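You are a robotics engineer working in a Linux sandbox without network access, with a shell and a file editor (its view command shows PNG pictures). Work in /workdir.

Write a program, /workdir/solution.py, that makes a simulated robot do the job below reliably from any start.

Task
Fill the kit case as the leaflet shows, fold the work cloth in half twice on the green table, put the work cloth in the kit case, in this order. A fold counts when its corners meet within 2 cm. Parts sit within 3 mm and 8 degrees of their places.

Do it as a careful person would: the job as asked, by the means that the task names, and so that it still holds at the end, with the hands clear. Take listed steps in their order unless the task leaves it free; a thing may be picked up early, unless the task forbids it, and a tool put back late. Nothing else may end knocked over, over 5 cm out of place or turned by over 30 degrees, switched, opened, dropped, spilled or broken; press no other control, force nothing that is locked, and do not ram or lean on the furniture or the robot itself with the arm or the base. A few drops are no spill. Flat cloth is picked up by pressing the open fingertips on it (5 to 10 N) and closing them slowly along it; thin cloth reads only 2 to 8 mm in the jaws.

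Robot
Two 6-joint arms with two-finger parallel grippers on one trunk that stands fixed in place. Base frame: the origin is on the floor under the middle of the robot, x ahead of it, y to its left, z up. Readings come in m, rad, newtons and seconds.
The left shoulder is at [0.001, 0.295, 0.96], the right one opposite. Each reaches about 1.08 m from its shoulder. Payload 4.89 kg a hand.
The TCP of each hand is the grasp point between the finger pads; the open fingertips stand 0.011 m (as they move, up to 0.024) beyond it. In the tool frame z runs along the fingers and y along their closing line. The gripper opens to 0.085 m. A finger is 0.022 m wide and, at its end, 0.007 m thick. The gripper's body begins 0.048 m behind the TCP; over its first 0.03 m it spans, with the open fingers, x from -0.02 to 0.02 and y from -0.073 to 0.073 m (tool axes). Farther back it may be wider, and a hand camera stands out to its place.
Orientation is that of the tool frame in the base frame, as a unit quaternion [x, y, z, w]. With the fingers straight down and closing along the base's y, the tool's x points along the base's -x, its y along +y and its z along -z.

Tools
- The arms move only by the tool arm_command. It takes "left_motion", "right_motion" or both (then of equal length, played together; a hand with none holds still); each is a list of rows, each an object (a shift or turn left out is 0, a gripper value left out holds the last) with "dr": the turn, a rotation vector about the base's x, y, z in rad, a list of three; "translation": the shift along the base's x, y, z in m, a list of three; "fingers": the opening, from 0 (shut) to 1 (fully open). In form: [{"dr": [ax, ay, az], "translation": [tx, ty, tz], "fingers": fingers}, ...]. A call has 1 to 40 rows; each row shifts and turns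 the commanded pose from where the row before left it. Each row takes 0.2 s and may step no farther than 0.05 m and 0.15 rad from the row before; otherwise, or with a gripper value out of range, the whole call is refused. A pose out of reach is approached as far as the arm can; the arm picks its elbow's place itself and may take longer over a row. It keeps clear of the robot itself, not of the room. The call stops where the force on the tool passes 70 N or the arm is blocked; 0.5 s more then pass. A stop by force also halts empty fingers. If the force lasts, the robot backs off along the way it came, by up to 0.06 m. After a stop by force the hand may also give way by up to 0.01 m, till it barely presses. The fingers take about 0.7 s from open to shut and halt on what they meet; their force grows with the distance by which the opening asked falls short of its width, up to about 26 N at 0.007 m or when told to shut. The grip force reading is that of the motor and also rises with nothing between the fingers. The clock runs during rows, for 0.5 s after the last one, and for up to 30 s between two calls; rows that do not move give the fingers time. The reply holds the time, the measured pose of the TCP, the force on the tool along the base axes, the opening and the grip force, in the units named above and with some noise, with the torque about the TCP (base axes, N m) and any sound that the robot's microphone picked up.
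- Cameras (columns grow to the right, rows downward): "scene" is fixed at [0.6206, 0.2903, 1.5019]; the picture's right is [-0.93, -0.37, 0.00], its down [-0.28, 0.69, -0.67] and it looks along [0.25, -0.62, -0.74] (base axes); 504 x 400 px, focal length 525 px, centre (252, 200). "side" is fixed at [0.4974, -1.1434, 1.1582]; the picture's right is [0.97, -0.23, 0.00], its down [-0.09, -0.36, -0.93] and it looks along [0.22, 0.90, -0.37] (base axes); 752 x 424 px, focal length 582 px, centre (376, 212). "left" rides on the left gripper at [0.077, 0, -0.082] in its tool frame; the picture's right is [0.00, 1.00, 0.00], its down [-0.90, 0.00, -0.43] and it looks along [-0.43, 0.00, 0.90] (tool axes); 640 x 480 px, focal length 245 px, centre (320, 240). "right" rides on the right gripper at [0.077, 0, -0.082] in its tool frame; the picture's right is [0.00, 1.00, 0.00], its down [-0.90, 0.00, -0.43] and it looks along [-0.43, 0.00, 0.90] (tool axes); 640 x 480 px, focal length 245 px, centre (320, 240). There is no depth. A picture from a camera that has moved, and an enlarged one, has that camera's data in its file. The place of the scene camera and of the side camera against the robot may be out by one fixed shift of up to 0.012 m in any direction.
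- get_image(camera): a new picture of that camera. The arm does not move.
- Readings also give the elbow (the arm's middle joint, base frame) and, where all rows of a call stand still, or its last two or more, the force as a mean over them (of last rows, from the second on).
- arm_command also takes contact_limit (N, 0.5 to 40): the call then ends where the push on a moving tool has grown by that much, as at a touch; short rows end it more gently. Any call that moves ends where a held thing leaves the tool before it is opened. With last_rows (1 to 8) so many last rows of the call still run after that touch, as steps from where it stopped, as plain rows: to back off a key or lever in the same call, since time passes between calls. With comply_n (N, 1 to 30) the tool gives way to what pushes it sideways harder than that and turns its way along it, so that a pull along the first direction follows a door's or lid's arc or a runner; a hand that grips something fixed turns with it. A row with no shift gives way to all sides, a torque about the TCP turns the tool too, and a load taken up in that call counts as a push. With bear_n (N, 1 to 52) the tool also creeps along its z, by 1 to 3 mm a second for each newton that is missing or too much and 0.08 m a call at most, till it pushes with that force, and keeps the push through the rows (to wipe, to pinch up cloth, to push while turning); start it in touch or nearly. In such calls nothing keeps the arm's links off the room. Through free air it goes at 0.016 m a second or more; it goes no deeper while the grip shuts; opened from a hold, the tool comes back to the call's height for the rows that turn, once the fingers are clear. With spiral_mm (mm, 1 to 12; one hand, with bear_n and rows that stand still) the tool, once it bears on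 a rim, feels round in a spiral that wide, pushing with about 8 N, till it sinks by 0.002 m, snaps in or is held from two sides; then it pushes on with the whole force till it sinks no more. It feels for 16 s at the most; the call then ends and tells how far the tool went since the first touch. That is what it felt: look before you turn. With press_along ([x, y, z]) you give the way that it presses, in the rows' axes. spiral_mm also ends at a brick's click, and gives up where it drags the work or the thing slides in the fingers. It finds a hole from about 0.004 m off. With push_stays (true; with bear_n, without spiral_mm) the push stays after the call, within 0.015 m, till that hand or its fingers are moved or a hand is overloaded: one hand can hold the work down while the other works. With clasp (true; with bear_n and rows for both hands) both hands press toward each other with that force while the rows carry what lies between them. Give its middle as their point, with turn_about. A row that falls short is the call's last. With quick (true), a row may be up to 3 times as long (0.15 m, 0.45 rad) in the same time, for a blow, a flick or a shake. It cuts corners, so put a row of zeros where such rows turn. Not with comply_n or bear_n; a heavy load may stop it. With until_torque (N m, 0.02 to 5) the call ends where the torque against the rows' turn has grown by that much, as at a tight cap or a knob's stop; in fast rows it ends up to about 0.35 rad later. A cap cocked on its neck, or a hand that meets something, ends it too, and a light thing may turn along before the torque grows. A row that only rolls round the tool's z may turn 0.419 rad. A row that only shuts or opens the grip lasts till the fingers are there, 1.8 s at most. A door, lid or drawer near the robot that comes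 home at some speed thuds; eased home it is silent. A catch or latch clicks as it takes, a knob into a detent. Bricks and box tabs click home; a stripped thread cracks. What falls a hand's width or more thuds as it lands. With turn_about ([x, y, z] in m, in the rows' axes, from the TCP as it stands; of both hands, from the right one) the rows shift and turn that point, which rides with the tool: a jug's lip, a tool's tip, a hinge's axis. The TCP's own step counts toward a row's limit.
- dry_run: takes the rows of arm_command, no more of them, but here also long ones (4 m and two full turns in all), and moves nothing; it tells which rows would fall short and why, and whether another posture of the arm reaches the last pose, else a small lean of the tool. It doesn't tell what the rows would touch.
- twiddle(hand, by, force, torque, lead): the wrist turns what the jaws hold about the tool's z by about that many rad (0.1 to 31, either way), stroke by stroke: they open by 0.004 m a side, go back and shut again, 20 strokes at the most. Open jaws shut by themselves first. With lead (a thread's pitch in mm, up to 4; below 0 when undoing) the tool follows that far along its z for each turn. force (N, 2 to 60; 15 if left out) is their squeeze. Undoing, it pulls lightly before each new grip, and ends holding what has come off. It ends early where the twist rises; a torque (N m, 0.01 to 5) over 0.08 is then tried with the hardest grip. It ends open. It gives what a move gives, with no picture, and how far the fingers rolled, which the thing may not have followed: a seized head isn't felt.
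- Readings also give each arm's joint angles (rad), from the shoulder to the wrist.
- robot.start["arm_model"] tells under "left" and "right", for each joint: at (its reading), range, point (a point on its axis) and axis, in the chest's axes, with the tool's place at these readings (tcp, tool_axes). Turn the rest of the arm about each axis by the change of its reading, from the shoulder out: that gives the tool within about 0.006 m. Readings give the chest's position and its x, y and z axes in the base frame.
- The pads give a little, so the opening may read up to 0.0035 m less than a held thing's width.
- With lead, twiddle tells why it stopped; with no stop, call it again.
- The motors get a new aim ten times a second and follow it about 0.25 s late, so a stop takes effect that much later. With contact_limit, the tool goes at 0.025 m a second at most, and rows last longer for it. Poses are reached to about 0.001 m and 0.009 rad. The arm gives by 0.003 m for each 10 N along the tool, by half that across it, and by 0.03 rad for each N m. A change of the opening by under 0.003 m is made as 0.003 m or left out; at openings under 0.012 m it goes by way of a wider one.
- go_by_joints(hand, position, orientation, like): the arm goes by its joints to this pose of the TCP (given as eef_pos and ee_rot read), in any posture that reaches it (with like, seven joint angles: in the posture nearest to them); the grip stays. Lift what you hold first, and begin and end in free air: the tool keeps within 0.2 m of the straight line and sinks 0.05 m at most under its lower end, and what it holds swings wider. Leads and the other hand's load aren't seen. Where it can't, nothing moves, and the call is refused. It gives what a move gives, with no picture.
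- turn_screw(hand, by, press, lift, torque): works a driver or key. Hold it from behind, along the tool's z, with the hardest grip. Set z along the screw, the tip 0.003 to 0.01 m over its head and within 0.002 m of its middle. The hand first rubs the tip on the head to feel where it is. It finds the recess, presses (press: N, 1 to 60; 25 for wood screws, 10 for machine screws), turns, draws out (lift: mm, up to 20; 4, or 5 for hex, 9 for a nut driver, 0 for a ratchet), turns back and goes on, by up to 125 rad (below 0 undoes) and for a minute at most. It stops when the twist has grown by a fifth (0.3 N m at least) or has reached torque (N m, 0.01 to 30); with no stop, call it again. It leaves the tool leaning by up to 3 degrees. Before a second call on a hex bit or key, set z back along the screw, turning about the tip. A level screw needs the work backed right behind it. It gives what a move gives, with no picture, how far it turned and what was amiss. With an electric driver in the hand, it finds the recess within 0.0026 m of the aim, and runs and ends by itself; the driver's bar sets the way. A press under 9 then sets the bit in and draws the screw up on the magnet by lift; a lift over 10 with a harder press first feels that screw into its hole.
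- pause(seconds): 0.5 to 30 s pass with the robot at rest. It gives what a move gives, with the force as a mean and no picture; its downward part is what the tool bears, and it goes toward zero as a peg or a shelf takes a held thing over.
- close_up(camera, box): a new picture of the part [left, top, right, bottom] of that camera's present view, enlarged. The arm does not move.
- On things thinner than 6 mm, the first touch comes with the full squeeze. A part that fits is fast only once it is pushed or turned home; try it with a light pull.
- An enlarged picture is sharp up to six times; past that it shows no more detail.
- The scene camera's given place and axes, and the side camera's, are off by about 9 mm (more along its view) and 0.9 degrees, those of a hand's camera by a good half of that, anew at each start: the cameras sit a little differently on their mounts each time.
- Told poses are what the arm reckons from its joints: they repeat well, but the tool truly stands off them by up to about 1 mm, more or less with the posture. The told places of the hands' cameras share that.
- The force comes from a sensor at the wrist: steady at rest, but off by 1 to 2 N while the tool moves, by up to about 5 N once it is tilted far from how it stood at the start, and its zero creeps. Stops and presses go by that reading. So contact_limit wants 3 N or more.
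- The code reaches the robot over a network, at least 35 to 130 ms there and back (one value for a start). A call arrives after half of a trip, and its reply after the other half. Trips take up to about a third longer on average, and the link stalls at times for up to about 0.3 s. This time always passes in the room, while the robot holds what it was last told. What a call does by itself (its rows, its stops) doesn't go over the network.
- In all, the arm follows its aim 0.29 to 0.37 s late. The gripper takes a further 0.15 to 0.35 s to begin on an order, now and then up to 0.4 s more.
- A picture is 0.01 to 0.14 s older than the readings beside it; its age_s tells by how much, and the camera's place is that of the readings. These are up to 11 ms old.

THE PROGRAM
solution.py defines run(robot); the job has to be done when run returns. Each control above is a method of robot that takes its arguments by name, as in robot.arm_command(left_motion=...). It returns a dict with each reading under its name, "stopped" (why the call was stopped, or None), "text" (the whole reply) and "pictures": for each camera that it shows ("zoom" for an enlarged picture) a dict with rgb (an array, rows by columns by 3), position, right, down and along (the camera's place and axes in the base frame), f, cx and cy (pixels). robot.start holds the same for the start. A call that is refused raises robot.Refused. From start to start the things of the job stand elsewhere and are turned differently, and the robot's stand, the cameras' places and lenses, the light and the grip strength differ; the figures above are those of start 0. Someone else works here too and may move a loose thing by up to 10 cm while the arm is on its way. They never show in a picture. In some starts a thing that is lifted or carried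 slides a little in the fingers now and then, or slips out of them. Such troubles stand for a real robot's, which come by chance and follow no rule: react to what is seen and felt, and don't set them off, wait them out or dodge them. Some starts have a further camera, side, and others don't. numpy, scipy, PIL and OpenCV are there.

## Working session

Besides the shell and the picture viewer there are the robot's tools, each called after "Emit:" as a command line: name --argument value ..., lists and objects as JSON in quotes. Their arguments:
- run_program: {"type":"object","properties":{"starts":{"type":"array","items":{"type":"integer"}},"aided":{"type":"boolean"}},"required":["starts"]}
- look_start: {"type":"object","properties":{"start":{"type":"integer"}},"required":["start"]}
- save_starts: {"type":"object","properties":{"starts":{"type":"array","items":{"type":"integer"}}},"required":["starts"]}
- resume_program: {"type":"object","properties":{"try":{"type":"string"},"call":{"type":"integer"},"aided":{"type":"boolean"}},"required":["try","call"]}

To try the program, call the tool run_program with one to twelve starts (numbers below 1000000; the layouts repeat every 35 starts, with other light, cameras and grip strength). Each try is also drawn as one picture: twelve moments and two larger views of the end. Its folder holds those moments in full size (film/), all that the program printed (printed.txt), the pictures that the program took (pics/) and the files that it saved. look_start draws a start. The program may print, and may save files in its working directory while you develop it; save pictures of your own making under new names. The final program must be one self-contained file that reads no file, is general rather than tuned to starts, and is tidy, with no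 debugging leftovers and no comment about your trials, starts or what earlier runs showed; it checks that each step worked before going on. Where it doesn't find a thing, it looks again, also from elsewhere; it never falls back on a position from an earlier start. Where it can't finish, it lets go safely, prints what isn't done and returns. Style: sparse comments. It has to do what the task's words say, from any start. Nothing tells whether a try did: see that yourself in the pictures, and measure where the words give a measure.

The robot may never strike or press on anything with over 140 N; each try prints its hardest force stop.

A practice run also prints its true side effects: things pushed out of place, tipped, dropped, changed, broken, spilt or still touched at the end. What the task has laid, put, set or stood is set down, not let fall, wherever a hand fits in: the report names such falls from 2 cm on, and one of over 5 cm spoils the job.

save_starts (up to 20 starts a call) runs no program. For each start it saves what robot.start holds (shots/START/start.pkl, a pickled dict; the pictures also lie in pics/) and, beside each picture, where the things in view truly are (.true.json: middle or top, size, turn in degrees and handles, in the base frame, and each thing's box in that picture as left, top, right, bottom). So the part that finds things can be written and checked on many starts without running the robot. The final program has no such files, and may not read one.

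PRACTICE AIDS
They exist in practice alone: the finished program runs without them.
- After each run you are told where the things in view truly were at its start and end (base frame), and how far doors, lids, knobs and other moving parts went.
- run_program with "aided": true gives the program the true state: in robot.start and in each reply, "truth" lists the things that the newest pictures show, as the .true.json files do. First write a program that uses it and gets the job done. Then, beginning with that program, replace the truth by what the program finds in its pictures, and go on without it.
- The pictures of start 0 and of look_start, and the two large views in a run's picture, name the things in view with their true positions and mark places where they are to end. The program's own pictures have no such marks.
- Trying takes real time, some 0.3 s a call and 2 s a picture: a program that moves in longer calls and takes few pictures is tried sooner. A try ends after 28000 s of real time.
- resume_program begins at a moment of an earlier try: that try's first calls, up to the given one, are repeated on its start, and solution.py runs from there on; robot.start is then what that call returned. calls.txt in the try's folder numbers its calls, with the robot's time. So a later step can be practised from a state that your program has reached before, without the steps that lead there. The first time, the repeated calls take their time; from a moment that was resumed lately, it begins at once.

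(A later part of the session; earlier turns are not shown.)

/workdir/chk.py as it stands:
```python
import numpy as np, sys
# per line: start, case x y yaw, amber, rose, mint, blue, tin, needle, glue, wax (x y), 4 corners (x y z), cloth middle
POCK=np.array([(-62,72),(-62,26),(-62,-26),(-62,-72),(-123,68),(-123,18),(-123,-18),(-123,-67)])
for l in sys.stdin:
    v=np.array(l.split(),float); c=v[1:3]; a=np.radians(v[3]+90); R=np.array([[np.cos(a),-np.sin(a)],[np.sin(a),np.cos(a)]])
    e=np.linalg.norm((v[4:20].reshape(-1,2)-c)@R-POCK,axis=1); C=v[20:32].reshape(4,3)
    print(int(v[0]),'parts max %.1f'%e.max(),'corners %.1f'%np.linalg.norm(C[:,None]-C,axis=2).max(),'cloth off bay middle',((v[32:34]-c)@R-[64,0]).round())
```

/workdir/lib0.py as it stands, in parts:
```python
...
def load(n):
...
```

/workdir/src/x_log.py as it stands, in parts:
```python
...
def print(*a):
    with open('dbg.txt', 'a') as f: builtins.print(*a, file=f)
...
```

View /workdir/runs/078_start146/film.png

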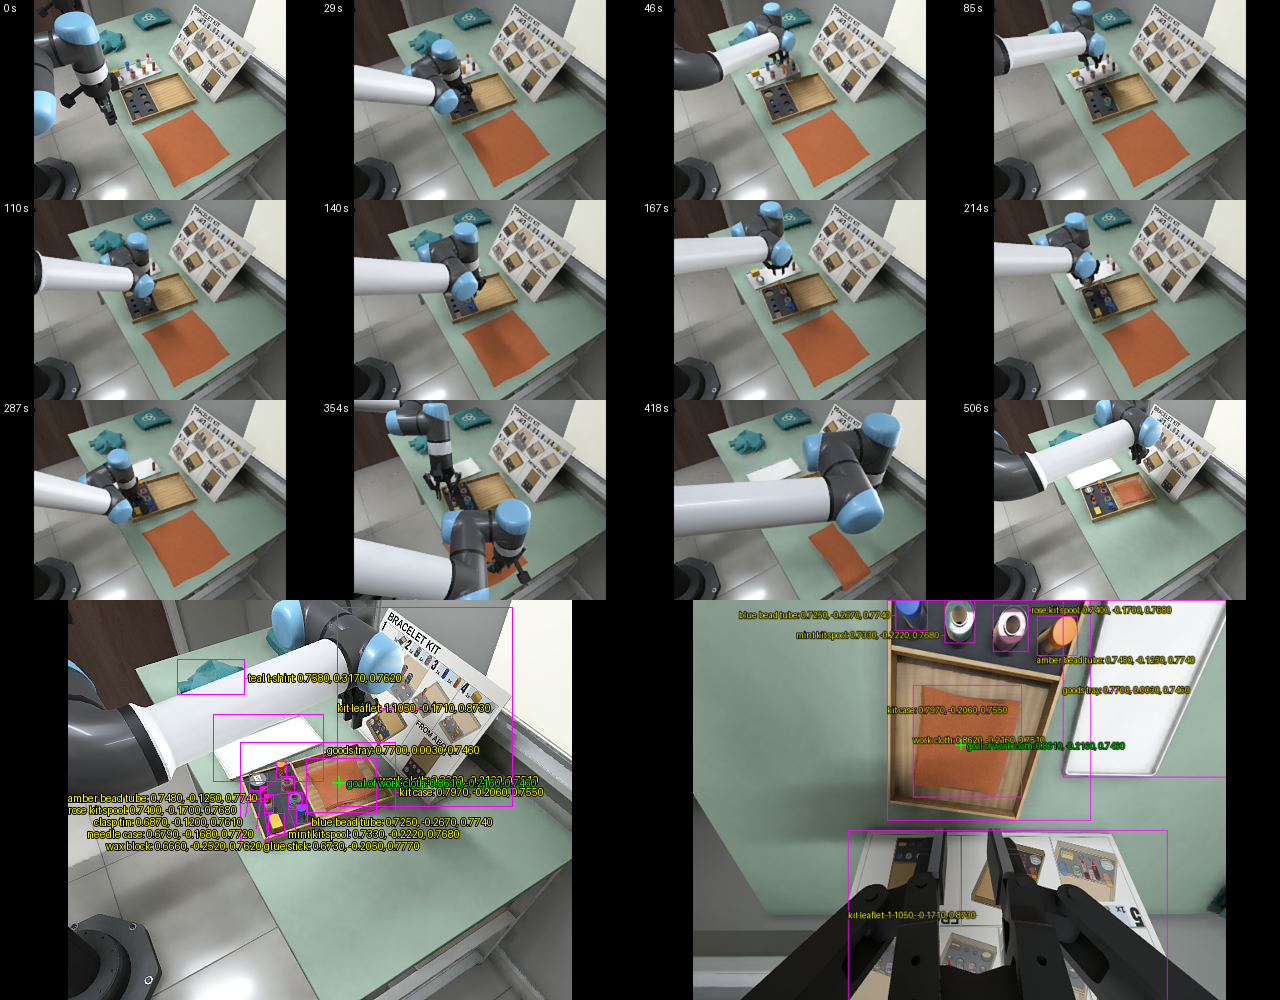

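Emit:
run_program --starts '[158,159,160,161,162,163,164,165,166,167,168,169]'

```text
start 158: the program ran to its end; ended at 453 s after 290 calls; force stops 0; side effects: none; picture: runs/079_start158/film.png
truly, at the start (base frame, m): kit case middle [0.832, -0.191, 0.755], turned -88.0 degrees; amber bead tube middle [0.851, -0.033, 0.772], turned -90.0 degrees; rose kit spool middle [0.787, -0.033, 0.766], turned -90.0 degrees; mint kit spool middle [0.851, 0.033, 0.766], turned -90.0 degrees; blue bead tube middle [0.787, 0.033, 0.772], turned -90.0 degrees; clasp tin middle [0.715, -0.032, 0.759], turned -90.0 degrees; needle case middle [0.909, -0.033, 0.77], turned -90.0 degrees; glue stick middle [0.909, 0.033, 0.775], turned -90.0 degrees; wax block middle [0.715, 0.035, 0.76], turned 0.0 degrees; work cloth middle [0.865, -0.46, 0.741], its own corners [[0.724, -0.331, 0.741], [0.734, -0.591, 0.741], [0.997, -0.585, 0.741], [0.986, -0.325, 0.741]], 100% lying open; green table top [0.95, -0.045, 0.74], turned -90.0 degrees; kit case top [0.896, -0.189, 0.746], turned -88.0 degrees; calculator middle [0.5, -0.78, 0.81], turned 174.0 degrees; goods tray middle [0.805, 0.0, 0.746], turned -90.0 degrees; teal t-shirt middle [0.807, 0.317, 0.762], its own corners (two of the hem, then the upper outer ends) [[0.756, 0.31, 0.745], [0.775, 0.319, 0.742], [0.845, 0.26, 0.741], [0.723, 0.395, 0.741]], the middle of its top edge [0.855, 0.361, 0.742], 23% lying open
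truly, at the end (base frame, m): kit case middle [0.833, -0.19, 0.755], turned -88.0 degrees; amber bead tube middle [0.77, -0.12, 0.774], turned -88.0 degrees; rose kit spool middle [0.771, -0.166, 0.768], turned -88.0 degrees; mint kit spool middle [0.773, -0.218, 0.768], turned -88.0 degrees; blue bead tube middle [0.774, -0.264, 0.774], turned -89.0 degrees; clasp tin middle [0.709, -0.125, 0.761], turned -88.0 degrees; needle case middle [0.71, -0.176, 0.772], turned -88.0 degrees; glue stick middle [0.711, -0.211, 0.777], turned -87.0 degrees; wax block middle [0.713, -0.26, 0.762], turned -88.0 degrees; work cloth middle [0.896, -0.185, 0.751], its own corners [[0.835, -0.251, 0.747], [0.835, -0.243, 0.752], [0.835, -0.251, 0.751], [0.838, -0.251, 0.749]], 26% lying open; green table top [0.95, -0.045, 0.74], turned -90.0 degrees; kit case top [0.897, -0.188, 0.746], turned -88.0 degrees; kit leaflet middle [1.145, -0.207, 0.873], turned -89.0 degrees; goods tray middle [0.805, 0.0, 0.746], turned -90.0 degrees
The kit case is filled, and the folded cloth lies in it.

start 159: the program ran to its end; ended at 489 s after 300 calls; force stops 0; side effects: none; picture: runs/079_start159/film.png
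truly, at the start (base frame, m): kit case middle [0.753, -0.299, 0.755], turned -93.0 degrees; amber bead tube middle [0.801, -0.133, 0.772], turned -90.0 degrees; rose kit spool middle [0.737, -0.133, 0.766], turned -90.0 degrees; mint kit spool middle [0.801, -0.067, 0.766], turned -90.0 degrees; blue bead tube middle [0.737, -0.067, 0.772], turned -90.0 degrees; clasp tin middle [0.665, -0.132, 0.759], turned -90.0 degrees; needle case middle [0.859, -0.133, 0.77], turned -90.0 degrees; glue stick middle [0.859, -0.067, 0.775], turned -90.0 degrees; wax block middle [0.665, -0.065, 0.76], turned 0.0 degrees; work cloth middle [0.829, -0.583, 0.741], its own corners [[0.673, -0.474, 0.741], [0.718, -0.73, 0.741], [0.977, -0.688, 0.741], [0.932, -0.432, 0.741]], 100% lying open; green table top [0.9, -0.145, 0.74], turned -90.0 degrees; kit case top [0.817, -0.302, 0.746], turned -93.0 degrees; goods tray middle [0.755, -0.1, 0.746], turned -90.0 degrees; calculator middle [0.45, -0.88, 0.81], turned 174.0 degrees; teal t-shirt middle [0.757, 0.217, 0.762], its own corners (two of the hem, then the upper outer ends) [[0.706, 0.21, 0.745], [0.725, 0.218, 0.742], [0.795, 0.159, 0.741], [0.673, 0.295, 0.741]], the middle of its top edge [0.805, 0.261, 0.742], 23% lying open; order card middle [0.27, -0.87, 0.8], turned 176.0 degrees
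truly, at the end (base frame, m): kit case middle [0.753, -0.295, 0.755], turned -93.0 degrees; amber bead tube middle [0.695, -0.219, 0.774], turned -93.0 degrees; rose kit spool middle [0.693, -0.266, 0.768], turned -93.0 degrees; mint kit spool middle [0.69, -0.317, 0.768], turned -90.0 degrees; blue bead tube middle [0.688, -0.363, 0.774], turned -93.0 degrees; clasp tin middle [0.634, -0.221, 0.761], turned -93.0 degrees; needle case middle [0.631, -0.27, 0.772], turned -93.0 degrees; glue stick middle [0.629, -0.306, 0.777], turned -92.0 degrees; wax block middle [0.627, -0.355, 0.762], turned -93.0 degrees; work cloth middle [0.815, -0.297, 0.751], its own corners [[0.749, -0.356, 0.747], [0.749, -0.352, 0.752], [0.749, -0.357, 0.751], [0.754, -0.357, 0.749]], 27% lying open; green table top [0.9, -0.145, 0.74], turned -90.0 degrees; kit case top [0.817, -0.298, 0.746], turned -93.0 degrees; kit leaflet middle [1.062, -0.202, 0.873], turned -92.0 degrees; goods tray middle [0.755, -0.1, 0.746], turned -90.0 degrees; teal t-shirt middle [0.757, 0.217, 0.762], its own corners (two of the hem, then the upper outer ends) [[0.706, 0.21, 0.745], [0.725, 0.218, 0.742], [0.795, 0.159, 0.741], [0.673, 0.295, 0.741]], the middle of its top edge [0.805, 0.261, 0.742], 23% lying open
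The kit case is filled, and the folded cloth lies in it.

start 160: the program ran to its end; ended at 485 s after 302 calls; force stops 0; side effects: none; picture: runs/079_start160/film.png
truly, at the start (base frame, m): kit case middle [0.749, -0.262, 0.755], turned -91.0 degrees; amber bead tube middle [0.817, -0.105, 0.772], turned -89.0 degrees; rose kit spool middle [0.753, -0.106, 0.766], turned -89.0 degrees; mint kit spool middle [0.815, -0.039, 0.766], turned -89.0 degrees; blue bead tube middle [0.751, -0.04, 0.772], turned -89.0 degrees; clasp tin middle [0.681, -0.107, 0.759], turned -89.0 degrees; needle case middle [0.875, -0.103, 0.77], turned -89.0 degrees; glue stick middle [0.873, -0.037, 0.775], turned -89.0 degrees; wax block middle [0.679, -0.04, 0.76], turned 1.0 degrees; work cloth middle [0.766, -0.553, 0.741], its own corners [[0.642, -0.407, 0.741], [0.621, -0.667, 0.741], [0.883, -0.692, 0.741], [0.904, -0.433, 0.741]], 100% lying open; green table top [0.9, -0.095, 0.74], turned -90.0 degrees; kit case top [0.813, -0.263, 0.746], turned -91.0 degrees; goods tray middle [0.77, -0.073, 0.746], turned -89.0 degrees; calculator middle [0.45, -0.83, 0.81], turned 174.0 degrees; teal t-shirt middle [0.757, 0.267, 0.762], its own corners (two of the hem, then the upper outer ends) [[0.706, 0.26, 0.745], [0.725, 0.269, 0.742], [0.795, 0.21, 0.741], [0.673, 0.345, 0.741]], the middle of its top edge [0.805, 0.311, 0.742], 23% lying open
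truly, at the end (base frame, m): kit case middle [0.75, -0.258, 0.755], turned -92.0 degrees; amber bead tube middle [0.69, -0.184, 0.774], turned -92.0 degrees; rose kit spool middle [0.689, -0.23, 0.768], turned -92.0 degrees; mint kit spool middle [0.688, -0.282, 0.768], turned -90.0 degrees; blue bead tube middle [0.687, -0.328, 0.774], turned -91.0 degrees; clasp tin middle [0.629, -0.187, 0.761], turned -91.0 degrees; needle case middle [0.628, -0.237, 0.772], turned -91.0 degrees; glue stick middle [0.627, -0.272, 0.777], turned -91.0 degrees; wax block middle [0.626, -0.322, 0.762], turned -92.0 degrees; work cloth middle [0.815, -0.255, 0.752], its own corners [[0.749, -0.315, 0.747], [0.751, -0.309, 0.752], [0.749, -0.316, 0.75], [0.754, -0.315, 0.749]], 27% lying open; green table top [0.9, -0.095, 0.74], turned -90.0 degrees; kit case top [0.814, -0.26, 0.746], turned -92.0 degrees; kit leaflet middle [1.063, -0.199, 0.873], turned -98.0 degrees; goods tray middle [0.77, -0.073, 0.746], turned -89.0 degrees; teal t-shirt middle [0.757, 0.267, 0.762], its own corners (two of the hem, then the upper outer ends) [[0.706, 0.26, 0.745], [0.725, 0.269, 0.742], [0.795, 0.21, 0.741], [0.673, 0.345, 0.741]], the middle of its top edge [0.805, 0.311, 0.742], 23% lying open
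The kit case is filled, and the folded cloth lies in it.

start 161: the program ran to its end; ended at 438 s after 294 calls; force stops 0; side effects: none; picture: runs/079_start161/film.png
truly, at the start (base frame, m): kit case middle [0.789, -0.14, 0.755], turned -91.0 degrees; amber bead tube middle [0.801, 0.017, 0.772], turned -90.0 degrees; rose kit spool middle [0.737, 0.017, 0.766], turned -90.0 degrees; mint kit spool middle [0.801, 0.083, 0.766], turned -90.0 degrees; blue bead tube middle [0.737, 0.083, 0.772], turned -90.0 degrees; clasp tin middle [0.665, 0.018, 0.759], turned -90.0 degrees; needle case middle [0.859, 0.017, 0.77], turned -90.0 degrees; glue stick middle [0.859, 0.083, 0.775], turned -90.0 degrees; wax block middle [0.665, 0.085, 0.76], turned 0.0 degrees; work cloth middle [0.797, -0.439, 0.741], its own corners [[0.643, -0.326, 0.741], [0.683, -0.583, 0.741], [0.943, -0.547, 0.741], [0.903, -0.29, 0.741]], 100% lying open; green table top [0.9, 0.005, 0.74], turned -90.0 degrees; kit case top [0.853, -0.142, 0.746], turned -91.0 degrees; goods tray middle [0.755, 0.05, 0.746], turned -90.0 degrees; teal t-shirt middle [0.758, 0.367, 0.762], its own corners (two of the hem, then the upper outer ends) [[0.706, 0.36, 0.745], [0.725, 0.368, 0.742], [0.795, 0.309, 0.741], [0.673, 0.445, 0.741]], the middle of its top edge [0.805, 0.411, 0.742], 23% lying open
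truly, at the end (base frame, m): kit case middle [0.79, -0.138, 0.755], turned -91.0 degrees; amber bead tube middle [0.73, -0.064, 0.774], turned -92.0 degrees; rose kit spool middle [0.73, -0.111, 0.768], turned -91.0 degrees; mint kit spool middle [0.728, -0.163, 0.768], turned -91.0 degrees; blue bead tube middle [0.728, -0.209, 0.774], turned -92.0 degrees; clasp tin middle [0.669, -0.067, 0.761], turned -92.0 degrees; needle case middle [0.668, -0.117, 0.772], turned -88.0 degrees; glue stick middle [0.667, -0.153, 0.777], turned -91.0 degrees; wax block middle [0.667, -0.202, 0.762], turned -91.0 degrees; work cloth middle [0.855, -0.135, 0.751], its own corners [[0.789, -0.194, 0.747], [0.791, -0.19, 0.753], [0.789, -0.196, 0.751], [0.795, -0.197, 0.748]], 27% lying open; green table top [0.9, 0.005, 0.74], turned -90.0 degrees; kit case top [0.854, -0.139, 0.746], turned -91.0 degrees; kit leaflet middle [1.096, -0.063, 0.873], turned -83.0 degrees; goods tray middle [0.755, 0.05, 0.746], turned -90.0 degrees; teal t-shirt middle [0.758, 0.367, 0.762], its own corners (two of the hem, then the upper outer ends) [[0.706, 0.36, 0.745], [0.725, 0.368, 0.742], [0.795, 0.309, 0.741], [0.673, 0.445, 0.741]], the middle of its top edge [0.805, 0.411, 0.742], 23% lying open
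The kit case is filled, and the folded cloth lies in it.

start 162: the program ran to its end; ended at 492 s after 290 calls; force stops 0; side effects: none; picture: runs/079_start162/film.png
truly, at the start (base frame, m): kit case middle [0.765, -0.158, 0.755], turned -87.0 degrees; amber bead tube middle [0.819, 0.011, 0.772], turned -96.0 degrees; rose kit spool middle [0.755, 0.017, 0.766], turned -96.0 degrees; mint kit spool middle [0.826, 0.077, 0.766], turned -96.0 degrees; blue bead tube middle [0.762, 0.083, 0.772], turned -96.0 degrees; clasp tin middle [0.684, 0.025, 0.759], turned -96.0 degrees; needle case middle [0.877, 0.005, 0.77], turned -96.0 degrees; glue stick middle [0.883, 0.071, 0.775], turned -96.0 degrees; wax block middle [0.691, 0.092, 0.76], turned -6.0 degrees; work cloth middle [0.714, -0.41, 0.741], its own corners [[0.575, -0.28, 0.741], [0.583, -0.54, 0.741], [0.845, -0.536, 0.741], [0.838, -0.276, 0.741]], 100% lying open; green table top [0.9, 0.005, 0.74], turned -90.0 degrees; kit case top [0.829, -0.156, 0.746], turned -87.0 degrees; goods tray middle [0.777, 0.048, 0.746], turned -96.0 degrees; calculator middle [0.45, -0.73, 0.81], turned 174.0 degrees; teal t-shirt middle [0.757, 0.367, 0.762], its own corners (two of the hem, then the upper outer ends) [[0.706, 0.36, 0.745], [0.725, 0.369, 0.742], [0.795, 0.31, 0.741], [0.673, 0.445, 0.741]], the middle of its top edge [0.805, 0.411, 0.742], 23% lying open
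truly, at the end (base frame, m): kit case middle [0.769, -0.155, 0.755], turned -88.0 degrees; amber bead tube middle [0.704, -0.085, 0.774], turned -88.0 degrees; rose kit spool middle [0.706, -0.132, 0.768], turned -88.0 degrees; mint kit spool middle [0.709, -0.183, 0.768], turned -88.0 degrees; blue bead tube middle [0.71, -0.229, 0.774], turned -91.0 degrees; clasp tin middle [0.644, -0.093, 0.761], turned -88.0 degrees; needle case middle [0.646, -0.142, 0.772], turned -86.0 degrees; glue stick middle [0.647, -0.178, 0.777], turned -87.0 degrees; wax block middle [0.649, -0.226, 0.762], turned -88.0 degrees; work cloth middle [0.833, -0.147, 0.752], its own corners [[0.773, -0.214, 0.747], [0.774, -0.205, 0.752], [0.772, -0.212, 0.751], [0.776, -0.214, 0.749]], 27% lying open; green table top [0.9, 0.005, 0.74], turned -90.0 degrees; kit case top [0.833, -0.152, 0.746], turned -88.0 degrees; kit leaflet middle [1.091, -0.033, 0.873], turned -84.0 degrees; goods tray middle [0.777, 0.048, 0.746], turned -96.0 degrees; teal t-shirt middle [0.757, 0.367, 0.762], its own corners (two of the hem, then the upper outer ends) [[0.706, 0.36, 0.745], [0.725, 0.369, 0.742], [0.795, 0.31, 0.741], [0.673, 0.445, 0.741]], the middle of its top edge [0.805, 0.411, 0.742], 23% lying open
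The kit case is filled, and the folded cloth lies in it.

start 163: the program ran to its end; ended at 473 s after 283 calls; force stops 0; side effects: none; picture: runs/079_start163/film.png
truly, at the start (base frame, m): kit case middle [0.771, -0.149, 0.755], turned -88.0 degrees; amber bead tube middle [0.795, 0.015, 0.772], turned -89.0 degrees; rose kit spool middle [0.731, 0.014, 0.766], turned -89.0 degrees; mint kit spool middle [0.794, 0.081, 0.766], turned -89.0 degrees; blue bead tube middle [0.73, 0.08, 0.772], turned -89.0 degrees; clasp tin middle [0.659, 0.013, 0.759], turned -89.0 degrees; needle case middle [0.853, 0.017, 0.77], turned -89.0 degrees; glue stick middle [0.852, 0.083, 0.775], turned -89.0 degrees; wax block middle [0.658, 0.08, 0.76], turned 1.0 degrees; work cloth middle [0.8, -0.415, 0.741], its own corners [[0.654, -0.292, 0.741], [0.675, -0.552, 0.741], [0.937, -0.534, 0.741], [0.916, -0.275, 0.741]], 100% lying open; green table top [0.9, 0.005, 0.74], turned -90.0 degrees; kit case top [0.835, -0.147, 0.746], turned -88.0 degrees; goods tray middle [0.749, 0.047, 0.746], turned -89.0 degrees; calculator middle [0.45, -0.73, 0.81], turned 174.0 degrees; teal t-shirt middle [0.757, 0.367, 0.762], its own corners (two of the hem, then the upper outer ends) [[0.706, 0.36, 0.745], [0.725, 0.369, 0.742], [0.795, 0.31, 0.741], [0.673, 0.445, 0.741]], the middle of its top edge [0.805, 0.411, 0.742], 23% lying open
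truly, at the end (base frame, m): kit case middle [0.772, -0.146, 0.755], turned -88.0 degrees; amber bead tube middle [0.708, -0.076, 0.774], turned -88.0 degrees; rose kit spool middle [0.709, -0.122, 0.768], turned -88.0 degrees; mint kit spool middle [0.711, -0.174, 0.768], turned -87.0 degrees; blue bead tube middle [0.713, -0.22, 0.774], turned -88.0 degrees; clasp tin middle [0.647, -0.083, 0.761], turned -88.0 degrees; needle case middle [0.648, -0.132, 0.772], turned -88.0 degrees; glue stick middle [0.65, -0.169, 0.777], turned -88.0 degrees; wax block middle [0.652, -0.217, 0.762], turned -88.0 degrees; work cloth middle [0.835, -0.141, 0.752], its own corners [[0.773, -0.204, 0.747], [0.775, -0.201, 0.752], [0.773, -0.206, 0.75], [0.777, -0.203, 0.749]], 26% lying open; green table top [0.9, 0.005, 0.74], turned -90.0 degrees; kit case top [0.836, -0.144, 0.746], turned -88.0 degrees; kit leaflet middle [1.103, -0.046, 0.873], turned -93.0 degrees; goods tray middle [0.749, 0.047, 0.746], turned -89.0 degrees; teal t-shirt middle [0.757, 0.367, 0.762], its own corners (two of the hem, then the upper outer ends) [[0.706, 0.36, 0.745], [0.725, 0.369, 0.742], [0.795, 0.31, 0.741], [0.673, 0.445, 0.741]], the middle of its top edge [0.805, 0.411, 0.742], 23% lying open
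The kit case is filled, and the folded cloth lies in it.

start 164: the program ran to its end; ended at 471 s after 306 calls; force stops 0; side effects: none; picture: runs/079_start164/film.png
truly, at the start (base frame, m): kit case middle [0.745, -0.19, 0.755], turned -92.0 degrees; amber bead tube middle [0.801, -0.033, 0.772], turned -90.0 degrees; rose kit spool middle [0.737, -0.033, 0.766], turned -90.0 degrees; mint kit spool middle [0.801, 0.033, 0.766], turned -90.0 degrees; blue bead tube middle [0.737, 0.033, 0.772], turned -90.0 degrees; clasp tin middle [0.665, -0.032, 0.759], turned -90.0 degrees; needle case middle [0.859, -0.033, 0.77], turned -90.0 degrees; glue stick middle [0.859, 0.033, 0.775], turned -90.0 degrees; wax block middle [0.665, 0.035, 0.76], turned 0.0 degrees; work cloth middle [0.76, -0.513, 0.741], its own corners [[0.627, -0.376, 0.741], [0.623, -0.636, 0.741], [0.885, -0.644, 0.741], [0.89, -0.384, 0.741]], 100% lying open; green table top [0.9, -0.045, 0.74], turned -90.0 degrees; kit case top [0.809, -0.193, 0.746], turned -92.0 degrees; goods tray middle [0.755, 0.0, 0.746], turned -90.0 degrees; teal t-shirt middle [0.758, 0.317, 0.762], its own corners (two of the hem, then the upper outer ends) [[0.706, 0.31, 0.745], [0.725, 0.318, 0.742], [0.795, 0.259, 0.741], [0.673, 0.395, 0.741]], the middle of its top edge [0.805, 0.361, 0.742], 23% lying open
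truly, at the end (base frame, m): kit case middle [0.746, -0.187, 0.755], turned -92.0 degrees; amber bead tube middle [0.688, -0.112, 0.774], turned -92.0 degrees; rose kit spool middle [0.686, -0.159, 0.768], turned -91.0 degrees; mint kit spool middle [0.684, -0.21, 0.768], turned -91.0 degrees; blue bead tube middle [0.682, -0.256, 0.774], turned -91.0 degrees; clasp tin middle [0.627, -0.115, 0.761], turned -91.0 degrees; needle case middle [0.625, -0.165, 0.772], turned -78.0 degrees; glue stick middle [0.623, -0.2, 0.777], turned -90.0 degrees; wax block middle [0.622, -0.248, 0.762], turned -92.0 degrees; work cloth middle [0.811, -0.19, 0.751], its own corners [[0.744, -0.248, 0.747], [0.742, -0.245, 0.752], [0.744, -0.247, 0.751], [0.75, -0.249, 0.749]], 27% lying open; green table top [0.9, -0.045, 0.74], turned -90.0 degrees; kit case top [0.81, -0.189, 0.746], turned -92.0 degrees; kit leaflet middle [1.081, -0.194, 0.873], turned -101.0 degrees; goods tray middle [0.755, 0.0, 0.746], turned -90.0 degrees; teal t-shirt middle [0.758, 0.317, 0.762], its own corners (two of the hem, then the upper outer ends) [[0.706, 0.31, 0.745], [0.725, 0.318, 0.742], [0.795, 0.259, 0.741], [0.673, 0.395, 0.741]], the middle of its top edge [0.805, 0.361, 0.742], 23% lying open
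The kit case is filled, and the folded cloth lies in it.

start 165: the program ran to its end; ended at 492 s after 324 calls; force stops 0; side effects: none; picture: runs/079_start165/film.png
truly, at the start (base frame, m): kit case middle [0.756, -0.147, 0.755], turned -95.0 degrees; amber bead tube middle [0.801, 0.017, 0.772], turned -90.0 degrees; rose kit spool middle [0.737, 0.017, 0.766], turned -90.0 degrees; mint kit spool middle [0.801, 0.083, 0.766], turned -90.0 degrees; blue bead tube middle [0.737, 0.083, 0.772], turned -90.0 degrees; clasp tin middle [0.665, 0.018, 0.759], turned -90.0 degrees; needle case middle [0.859, 0.017, 0.77], turned -90.0 degrees; glue stick middle [0.859, 0.083, 0.775], turned -90.0 degrees; wax block middle [0.665, 0.085, 0.76], turned 0.0 degrees; work cloth middle [0.803, -0.431, 0.741], its own corners [[0.652, -0.314, 0.741], [0.684, -0.573, 0.741], [0.945, -0.544, 0.741], [0.913, -0.286, 0.741]], 100% lying open; green table top [0.9, 0.005, 0.74], turned -90.0 degrees; kit case top [0.82, -0.153, 0.746], turned -95.0 degrees; calculator middle [0.45, -0.73, 0.81], turned 174.0 degrees; goods tray middle [0.755, 0.05, 0.746], turned -90.0 degrees
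truly, at the end (base frame, m): kit case middle [0.761, -0.146, 0.755], turned -95.0 degrees; amber bead tube middle [0.707, -0.068, 0.774], turned -96.0 degrees; rose kit spool middle [0.702, -0.115, 0.768], turned -95.0 degrees; mint kit spool middle [0.697, -0.166, 0.768], turned -95.0 degrees; blue bead tube middle [0.693, -0.212, 0.774], turned -97.0 degrees; clasp tin middle [0.646, -0.067, 0.761], turned -96.0 degrees; needle case middle [0.64, -0.116, 0.772], turned -92.0 degrees; glue stick middle [0.637, -0.153, 0.777], turned -97.0 degrees; wax block middle [0.633, -0.201, 0.762], turned -95.0 degrees; work cloth middle [0.826, -0.152, 0.752], its own corners [[0.756, -0.209, 0.747], [0.758, -0.2, 0.752], [0.756, -0.207, 0.751], [0.76, -0.209, 0.749]], 27% lying open; green table top [0.9, 0.005, 0.74], turned -90.0 degrees; kit case top [0.825, -0.152, 0.746], turned -95.0 degrees; kit leaflet middle [1.06, -0.028, 0.873], turned -84.0 degrees; goods tray middle [0.755, 0.05, 0.746], turned -90.0 degrees; teal t-shirt middle [0.757, 0.367, 0.762], its own corners (two of the hem, then the upper outer ends) [[0.706, 0.36, 0.745], [0.725, 0.369, 0.742], [0.795, 0.31, 0.741], [0.673, 0.445, 0.741]], the middle of its top edge [0.805, 0.411, 0.742], 23% lying open
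The kit case is filled, and the folded cloth lies in it.

start 166: the program ran to its end; ended at 465 s after 301 calls; force stops 0; side effects: none; picture: runs/079_start166/film.png
truly, at the start (base frame, m): kit case middle [0.771, -0.155, 0.755], turned -87.0 degrees; amber bead tube middle [0.794, 0.01, 0.772], turned -91.0 degrees; rose kit spool middle [0.73, 0.011, 0.766], turned -91.0 degrees; mint kit spool middle [0.795, 0.076, 0.766], turned -91.0 degrees; blue bead tube middle [0.731, 0.077, 0.772], turned -91.0 degrees; clasp tin middle [0.658, 0.013, 0.759], turned -91.0 degrees; needle case middle [0.852, 0.009, 0.77], turned -91.0 degrees; glue stick middle [0.853, 0.075, 0.775], turned -91.0 degrees; wax block middle [0.659, 0.08, 0.76], turned -1.0 degrees; work cloth middle [0.778, -0.444, 0.741], its own corners [[0.653, -0.299, 0.741], [0.634, -0.559, 0.741], [0.895, -0.582, 0.741], [0.915, -0.323, 0.741]], 100% lying open; green table top [0.9, 0.005, 0.74], turned -90.0 degrees; kit case top [0.835, -0.152, 0.746], turned -87.0 degrees; calculator middle [0.45, -0.73, 0.81], turned 174.0 degrees; goods tray middle [0.749, 0.044, 0.746], turned -91.0 degrees; teal t-shirt middle [0.758, 0.367, 0.762], its own corners (two of the hem, then the upper outer ends) [[0.706, 0.36, 0.745], [0.725, 0.368, 0.742], [0.795, 0.309, 0.741], [0.673, 0.445, 0.741]], the middle of its top edge [0.805, 0.411, 0.742], 23% lying open
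truly, at the end (base frame, m): kit case middle [0.771, -0.152, 0.755], turned -87.0 degrees; amber bead tube middle [0.706, -0.082, 0.774], turned -87.0 degrees; rose kit spool middle [0.709, -0.129, 0.768], turned -87.0 degrees; mint kit spool middle [0.711, -0.18, 0.768], turned -86.0 degrees; blue bead tube middle [0.714, -0.226, 0.774], turned -87.0 degrees; clasp tin middle [0.646, -0.09, 0.761], turned -87.0 degrees; needle case middle [0.647, -0.139, 0.772], turned -86.0 degrees; glue stick middle [0.65, -0.176, 0.777], turned -87.0 degrees; wax block middle [0.652, -0.224, 0.762], turned -87.0 degrees; work cloth middle [0.839, -0.143, 0.751], its own corners [[0.778, -0.208, 0.747], [0.778, -0.201, 0.752], [0.778, -0.209, 0.75], [0.783, -0.209, 0.748]], 26% lying open; green table top [0.9, 0.005, 0.74], turned -90.0 degrees; kit case top [0.835, -0.148, 0.746], turned -87.0 degrees; kit leaflet middle [1.08, -0.18, 0.873], turned -83.0 degrees; goods tray middle [0.749, 0.044, 0.746], turned -91.0 degrees; teal t-shirt middle [0.758, 0.367, 0.762], its own corners (two of the hem, then the upper outer ends) [[0.706, 0.36, 0.745], [0.725, 0.368, 0.742], [0.795, 0.309, 0.741], [0.673, 0.445, 0.741]], the middle of its top edge [0.805, 0.411, 0.742], 23% lying open
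The kit case is filled, and the folded cloth lies in it.

start 167: the program ran to its end; ended at 471 s after 297 calls; force stops 0; side effects: none; picture: runs/079_start167/film.png
truly, at the start (base frame, m): kit case middle [0.773, -0.192, 0.755], turned -88.0 degrees; amber bead tube middle [0.801, -0.033, 0.772], turned -90.0 degrees; rose kit spool middle [0.737, -0.033, 0.766], turned -90.0 degrees; mint kit spool middle [0.801, 0.033, 0.766], turned -90.0 degrees; blue bead tube middle [0.737, 0.033, 0.772], turned -90.0 degrees; clasp tin middle [0.665, -0.032, 0.759], turned -90.0 degrees; needle case middle [0.859, -0.033, 0.77], turned -90.0 degrees; glue stick middle [0.859, 0.033, 0.775], turned -90.0 degrees; wax block middle [0.665, 0.035, 0.76], turned 0.0 degrees; work cloth middle [0.792, -0.481, 0.741], its own corners [[0.689, -0.32, 0.741], [0.633, -0.574, 0.741], [0.888, -0.634, 0.741], [0.945, -0.38, 0.741]], 100% lying open; green table top [0.9, -0.045, 0.74], turned -90.0 degrees; kit case top [0.836, -0.189, 0.746], turned -88.0 degrees; goods tray middle [0.755, 0.0, 0.746], turned -90.0 degrees; teal t-shirt middle [0.757, 0.317, 0.762], its own corners (two of the hem, then the upper outer ends) [[0.706, 0.31, 0.745], [0.725, 0.319, 0.742], [0.795, 0.26, 0.741], [0.673, 0.395, 0.741]], the middle of its top edge [0.805, 0.361, 0.742], 23% lying open
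truly, at the end (base frame, m): kit case middle [0.77, -0.19, 0.755], turned -87.0 degrees; amber bead tube middle [0.705, -0.121, 0.774], turned -90.0 degrees; rose kit spool middle [0.708, -0.167, 0.768], turned -86.0 degrees; mint kit spool middle [0.71, -0.218, 0.768], turned -85.0 degrees; blue bead tube middle [0.712, -0.265, 0.774], turned -87.0 degrees; clasp tin middle [0.645, -0.128, 0.761], turned -87.0 degrees; needle case middle [0.647, -0.178, 0.772], turned -87.0 degrees; glue stick middle [0.649, -0.214, 0.777], turned -87.0 degrees; wax block middle [0.651, -0.264, 0.762], turned -86.0 degrees; work cloth middle [0.834, -0.188, 0.751], its own corners [[0.769, -0.25, 0.747], [0.772, -0.249, 0.752], [0.772, -0.251, 0.75], [0.776, -0.251, 0.749]], 27% lying open; green table top [0.9, -0.045, 0.74], turned -90.0 degrees; kit case top [0.834, -0.187, 0.746], turned -87.0 degrees; kit leaflet middle [1.091, -0.107, 0.873], turned -97.0 degrees; goods tray middle [0.755, 0.0, 0.746], turned -90.0 degrees; teal t-shirt middle [0.757, 0.317, 0.762], its own corners (two of the hem, then the upper outer ends) [[0.706, 0.31, 0.745], [0.725, 0.319, 0.742], [0.795, 0.26, 0.741], [0.673, 0.395, 0.741]], the middle of its top edge [0.805, 0.361, 0.742], 23% lying open
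The kit case is filled, and the folded cloth lies in it.

start 168: the program ran to its end; ended at 469 s after 283 calls; force stops 0; side effects: none; picture: runs/079_start168/film.png
truly, at the start (base frame, m): kit case middle [0.789, -0.205, 0.755], turned -90.0 degrees; amber bead tube middle [0.778, -0.033, 0.772], turned -85.0 degrees; rose kit spool middle [0.714, -0.038, 0.766], turned -85.0 degrees; mint kit spool middle [0.773, 0.033, 0.766], turned -85.0 degrees; blue bead tube middle [0.709, 0.028, 0.772], turned -85.0 degrees; clasp tin middle [0.642, -0.042, 0.759], turned -85.0 degrees; needle case middle [0.836, -0.028, 0.77], turned -85.0 degrees; glue stick middle [0.83, 0.038, 0.775], turned -85.0 degrees; wax block middle [0.637, 0.024, 0.76], turned 5.0 degrees; work cloth middle [0.784, -0.49, 0.741], its own corners [[0.67, -0.337, 0.741], [0.632, -0.594, 0.741], [0.891, -0.637, 0.741], [0.929, -0.379, 0.741]], 100% lying open; green table top [0.9, -0.045, 0.74], turned -90.0 degrees; kit case top [0.853, -0.205, 0.746], turned -90.0 degrees; goods tray middle [0.729, -0.003, 0.746], turned -85.0 degrees; teal t-shirt middle [0.758, 0.317, 0.762], its own corners (two of the hem, then the upper outer ends) [[0.706, 0.31, 0.745], [0.725, 0.318, 0.742], [0.795, 0.259, 0.741], [0.673, 0.395, 0.741]], the middle of its top edge [0.805, 0.361, 0.742], 23% lying open; calculator middle [0.45, -0.78, 0.81], turned 174.0 degrees
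truly, at the end (base frame, m): kit case middle [0.79, -0.201, 0.755], turned -91.0 degrees; amber bead tube middle [0.729, -0.128, 0.774], turned -91.0 degrees; rose kit spool middle [0.729, -0.175, 0.768], turned -90.0 degrees; mint kit spool middle [0.728, -0.226, 0.768], turned -90.0 degrees; blue bead tube middle [0.728, -0.272, 0.774], turned -90.0 degrees; clasp tin middle [0.668, -0.132, 0.761], turned -90.0 degrees; needle case middle [0.667, -0.181, 0.772], turned -90.0 degrees; glue stick middle [0.667, -0.218, 0.777], turned -89.0 degrees; wax block middle [0.667, -0.266, 0.762], turned -90.0 degrees; work cloth middle [0.857, -0.2, 0.751], its own corners [[0.79, -0.26, 0.747], [0.791, -0.252, 0.752], [0.79, -0.26, 0.751], [0.794, -0.26, 0.749]], 27% lying open; green table top [0.9, -0.045, 0.74], turned -90.0 degrees; kit case top [0.854, -0.202, 0.746], turned -91.0 degrees; kit leaflet middle [1.092, -0.234, 0.873], turned -87.0 degrees; goods tray middle [0.729, -0.003, 0.746], turned -85.0 degrees; teal t-shirt middle [0.758, 0.317, 0.762], its own corners (two of the hem, then the upper outer ends) [[0.706, 0.31, 0.745], [0.725, 0.318, 0.742], [0.795, 0.259, 0.741], [0.673, 0.395, 0.741]], the middle of its top edge [0.805, 0.361, 0.742], 23% lying open
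The kit case is filled, and the folded cloth lies in it.

start 169: the program ran to its end; ended at 460 s after 293 calls; force stops 0; side effects: none; picture: runs/079_start169/film.png
truly, at the start (base frame, m): kit case middle [0.76, -0.301, 0.755], turned -93.0 degrees; amber bead tube middle [0.82, -0.13, 0.772], turned -88.0 degrees; rose kit spool middle [0.756, -0.133, 0.766], turned -88.0 degrees; mint kit spool middle [0.818, -0.064, 0.766], turned -88.0 degrees; blue bead tube middle [0.754, -0.067, 0.772], turned -88.0 degrees; clasp tin middle [0.684, -0.134, 0.759], turned -88.0 degrees; needle case middle [0.878, -0.128, 0.77], turned -88.0 degrees; glue stick middle [0.876, -0.062, 0.775], turned -88.0 degrees; wax block middle [0.682, -0.067, 0.76], turned 2.0 degrees; work cloth middle [0.806, -0.573, 0.741], its own corners [[0.673, -0.436, 0.741], [0.669, -0.697, 0.741], [0.931, -0.705, 0.741], [0.936, -0.445, 0.741]], 100% lying open; green table top [0.9, -0.145, 0.74], turned -90.0 degrees; kit case top [0.824, -0.304, 0.746], turned -93.0 degrees; goods tray middle [0.773, -0.099, 0.746], turned -88.0 degrees; teal t-shirt middle [0.757, 0.217, 0.762], its own corners (two of the hem, then the upper outer ends) [[0.706, 0.21, 0.745], [0.725, 0.219, 0.742], [0.795, 0.16, 0.741], [0.673, 0.295, 0.741]], the middle of its top edge [0.805, 0.261, 0.742], 23% lying open; calculator middle [0.45, -0.88, 0.81], turned 174.0 degrees
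truly, at the end (base frame, m): kit case middle [0.762, -0.299, 0.755], turned -94.0 degrees; amber bead tube middle [0.704, -0.223, 0.774], turned -94.0 degrees; rose kit spool middle [0.701, -0.269, 0.768], turned -94.0 degrees; mint kit spool middle [0.698, -0.321, 0.768], turned -93.0 degrees; blue bead tube middle [0.695, -0.366, 0.774], turned -94.0 degrees; clasp tin middle [0.644, -0.223, 0.761], turned -94.0 degrees; needle case middle [0.64, -0.273, 0.772], turned -94.0 degrees; glue stick middle [0.638, -0.309, 0.777], turned -94.0 degrees; wax block middle [0.635, -0.358, 0.762], turned -94.0 degrees; work cloth middle [0.826, -0.3, 0.751], its own corners [[0.76, -0.36, 0.747], [0.761, -0.353, 0.752], [0.759, -0.36, 0.751], [0.764, -0.361, 0.748]], 26% lying open; green table top [0.9, -0.145, 0.74], turned -90.0 degrees; kit case top [0.825, -0.303, 0.746], turned -94.0 degrees; kit leaflet middle [1.089, -0.324, 0.873], turned -89.0 degrees; goods tray middle [0.773, -0.099, 0.746], turned -88.0 degrees; teal t-shirt middle [0.757, 0.217, 0.762], its own corners (two of the hem, then the upper outer ends) [[0.706, 0.21, 0.745], [0.725, 0.219, 0.742], [0.795, 0.16, 0.741], [0.673, 0.295, 0.741]], the middle of its top edge [0.805, 0.261, 0.742], 23% lying open
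The kit case is filled, and the folded cloth lies in it.
```

```bash
cd /workdir && python3 chk.py <<'E'
158 833 -190 -88 770 -120 771 -166 773 -218 774 -264 709 -125 710 -176 711 -211 713 -260 835 -251 747 835 -243 752 835 -251 751 838 -251 749 896 -185
159 753 -295 -93 695 -219 693 -266 690 -317 688 -363 634 -221 631 -270 629 -306 627 -355 749 -356 747 749 -352 752 749 -357 751 754 -357 749 815 -297
160 750 -258 -92 690 -184 689 -230 688 -282 687 -328 629 -187 628 -237 627 -272 626 -322 749 -315 747 751 -309 752 749 -316 750 754 -315 749 815 -255
161 790 -138 -91 730 -64 730 -111 728 -163 728 -209 669 -67 668 -117 667 -153 667 -202 789 -194 747 791 -190 753 789 -196 751 795 -197 748 855 -135
162 769 -155 -88 704 -85 706 -132 709 -183 710 -229 644 -93 646 -142 647 -178 649 -226 773 -214 747 774 -205 752 772 -212 751 776 -214 749 833 -147
163 772 -146 -88 708 -76 709 -122 711 -174 713 -220 647 -83 648 -132 650 -169 652 -217 773 -204 747 775 -201 752 773 -206 750 777 -203 749 835 -141
164 746 -187 -92 688 -112 686 -159 684 -210 682 -256 627 -115 625 -165 623 -200 622 -248 744 -248 747 742 -245 752 744 -247 751 750 -249 749 811 -190
165 761 -146 -95 707 -68 702 -115 697 -166 693 -212 646 -67 640 -116 637 -153 633 -201 756 -209 747 758 -200 752 756 -207 751 760 -209 749 826 -152
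166 771 -152 -87 706 -82 709 -129 711 -180 714 -226 646 -90 647 -139 650 -176 652 -224 778 -208 747 778 -201 752 778 -209 750 783 -209 748 839 -143
167 770 -190 -87 705 -121 708 -167 710 -218 712 -265 645 -128 647 -178 649 -214 651 -264 769 -250 747 772 -249 752 772 -251 750 776 -251 749 834 -188
168 790 -201 -91 729 -128 729 -175 728 -226 728 -272 668 -132 667 -181 667 -218 667 -266 790 -260 747 791 -252 752 790 -260 751 794 -260 749 857 -200
169 762 -299 -94 704 -223 701 -269 698 -321 695 -366 644 -223 640 -273 638 -309 635 -358 760 -360 747 761 -353 752 759 -360 751 764 -361 748 826 -300
E
ls -d runs/06[0-9]_*/log.pkl | cut -d_ -f1 | uniq -c
cat > t49.py <<'E'
import pickle, glob, numpy as np, sys
from scipy.spatial.transform import Rotation as R
N={'mint spool':'mint kit spool','rose spool':'rose kit spool','blue bead tube':'blue bead tube','amber bead tube':'amber bead tube','clasp tin':'clasp tin','glue stick':'glue stick','needle case':'needle case'}
w=lambda a:(a+180)%360-180
for f in sorted(sum((glob.glob('runs/%s_*/log.pkl'%r) for r in sys.argv[1:]),[])):
    L=pickle.load(open(f,'rb'))['log']
    if not L or 'kit case' not in L[-1]['T']: continue
    for n,t in N.items():
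        if t not in L[-1]['T']: continue
        end=w(L[-1]['T'][t]['yaw']-L[-1]['T']['kit case']['yaw'])
        if abs(end)<5 or L[-1]['T'][t]['centre'][2]<0: continue
        seq=[]
        for e in L:
            if n in e['tag'] and t in e['T']:
                h=np.degrees((R.from_quat(e['state']['right_ee_rot'])*R.from_quat([0,1,0,0]).inv()).as_euler('ZXY')[0])
                seq.append('%s%d:%d/%d'%(e['tag'][:2],e['n'],w(e['T'][t]['yaw']-e['T']['kit case']['yaw']),w(e['T'][t]['yaw']-h)))
        print(f[5:-8],n,end,*seq)
E
python3 t49.py 060 061 062 063 064 065 066 067 068 2>&1 | tail -40
```

```text
158 parts max 1.9 corners 9.4 cloth off bay middle [-1.  3.]
159 parts max 0.9 corners 7.7 cloth off bay middle [-2.  1.]
160 parts max 1.8 corners 8.1 cloth off bay middle [1. 5.]
161 parts max 1.5 corners 9.5 cloth off bay middle [1. 4.]
162 parts max 1.7 corners 10.3 cloth off bay middle [0. 6.]
163 parts max 0.8 corners 6.2 cloth off bay middle [-1.  3.]
164 parts max 2.1 corners 9.4 cloth off bay middle [ 1. -1.]
165 parts max 1.7 corners 10.5 cloth off bay middle [ 1. -0.]
166 parts max 1.6 corners 10.2 cloth off bay middle [4. 5.]
167 parts max 1.5 corners 7.3 cloth off bay middle [ 0. -1.]
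168 parts max 1.3 corners 9.5 cloth off bay middle [3. 2.]
169 parts max 1.2 corners 9.4 cloth off bay middle [-0.  3.]
      4 runs/060
      3 runs/062
     12 runs/063
     12 runs/064
     12 runs/067
063_start224 clasp tin -7.0 pi138:7/179 pi142:7/179 pl146:-5/174 pl149:-6/173 pl157:-8/173
064_start204 mint spool 5.0
064_start204 rose spool 5.0
064_start204 blue bead tube 5.0
064_start204 amber bead tube 5.0
064_start204 clasp tin 5.0
064_start204 glue stick 5.0
064_start204 needle case 5.0
064_start210 mint spool -5.0
064_start210 rose spool -5.0
064_start210 blue bead tube -5.0
064_start210 amber bead tube -5.0
064_start210 clasp tin -5.0
064_start210 glue stick -5.0
064_start210 needle case -5.0
064_start221 mint spool -5.0
064_start221 rose spool -5.0
064_start221 blue bead tube -5.0
064_start221 amber bead tube -5.0
064_start221 clasp tin -5.0
064_start221 glue stick -5.0
064_start221 needle case -5.0
064_start225 mint spool 7.0
064_start225 rose spool 7.0
064_start225 blue bead tube 7.0
064_start225 amber bead tube 7.0
064_start225 clasp tin 7.0
064_start225 glue stick 7.0
064_start225 needle case 7.0
064_start70 mint spool -5.0
064_start70 rose spool -5.0
064_start70 blue bead tube -5.0
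064_start70 amber bead tube -5.0
064_start70 clasp tin -5.0
064_start70 glue stick -5.0
064_start70 needle case -5.0
067_start227 needle case 13.0 pi199:-1/-135 pi203:-1/-135 pl207:13/-122 pl210:13/-122 pl218:13/-122
067_start230 needle case -17.0 pi185:2/-135 pi189:2/-135 pl193:-17/-152 pl196:-17/-152 pl206:-17/-152
067_start237 clasp tin 8.0 pi139:-2/-179 pi143:-2/-179 pl147:7/-173 pl150:6/-174 pl158:8/-171
067_start237 glue stick 18.0 pi161:-3/-134 pi165:-3/-134 pl169:18/-116 pl172:18/-116 pl182:18/-116
```

```bash
cd /workdir && cat > t50.py <<'E'
import pickle, glob, numpy as np, collections
from scipy.spatial.transform import Rotation as R
N={'mint spool':'mint kit spool','rose spool':'rose kit spool','blue bead tube':'blue bead tube','amber bead tube':'amber bead tube','clasp tin':'clasp tin','glue stick':'glue stick','needle case':'needle case'}
w=lambda a:(a+180)%360-180
D=collections.defaultdict(list)
for f in sorted(glob.glob('runs/0[3-7]*_*/log.pkl')):
    try: L=pickle.load(open(f,'rb'))['log']
    except Exception: continue
    for a,b in zip(L,L[1:]):
        if not isinstance(a,dict) or 'tag' not in a: break
        if a['tag'].startswith('pick ') and b['tag']=='place '+a['tag'][5:] and a['tag'][5:] in N:
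            t=N[a['tag'][5:]]
            if t not in a['T']: continue
            r=[w(e['T'][t]['yaw']-np.degrees((R.from_quat(e['state']['right_ee_rot'])*R.from_quat([0,1,0,0]).inv()).as_euler('ZXY')[0])) for e in (a,b)]
            D[t,int(round(r[0]/15)*15)%180].append(int(round(w(r[1]-r[0]))))
for k in sorted(D):
    v=np.array(D[k]); print(k,len(v),'rms %.1f'%np.sqrt((v**2).mean()),sorted(v[abs(v)>2].tolist()))
E
python3 t50.py
```

```text
('amber bead tube', 15) 82 rms 1.0 [-4, -4, -4, -3, -3]
('amber bead tube', 30) 6 rms 0.7 []
('blue bead tube', 15) 78 rms 1.0 [-5, -4, -3]
('clasp tin', 0) 101 rms 1.1 [-5, -5, -3, 6]
('clasp tin', 30) 2 rms 0.0 []
('clasp tin', 120) 1 rms 0.0 []
('clasp tin', 150) 1 rms 0.0 []
('clasp tin', 165) 1 rms 0.0 []
('glue stick', 45) 69 rms 3.3 [-11, -11, 15, 17]
('glue stick', 60) 7 rms 0.5 []
('glue stick', 75) 1 rms 0.0 []
('mint kit spool', 0) 1 rms 1.0 []
('mint kit spool', 45) 80 rms 0.6 []
('mint kit spool', 60) 2 rms 0.7 []
('mint kit spool', 75) 2 rms 0.0 []
('mint kit spool', 90) 1 rms 1.0 []
('needle case', 30) 23 rms 0.5 []
('needle case', 45) 41 rms 3.6 [-17, -10, 12]
('needle case', 90) 13 rms 0.6 []
('rose kit spool', 45) 76 rms 0.6 []
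('rose kit spool', 75) 1 rms 0.0 []
('rose kit spool', 90) 1 rms 1.0 []
```

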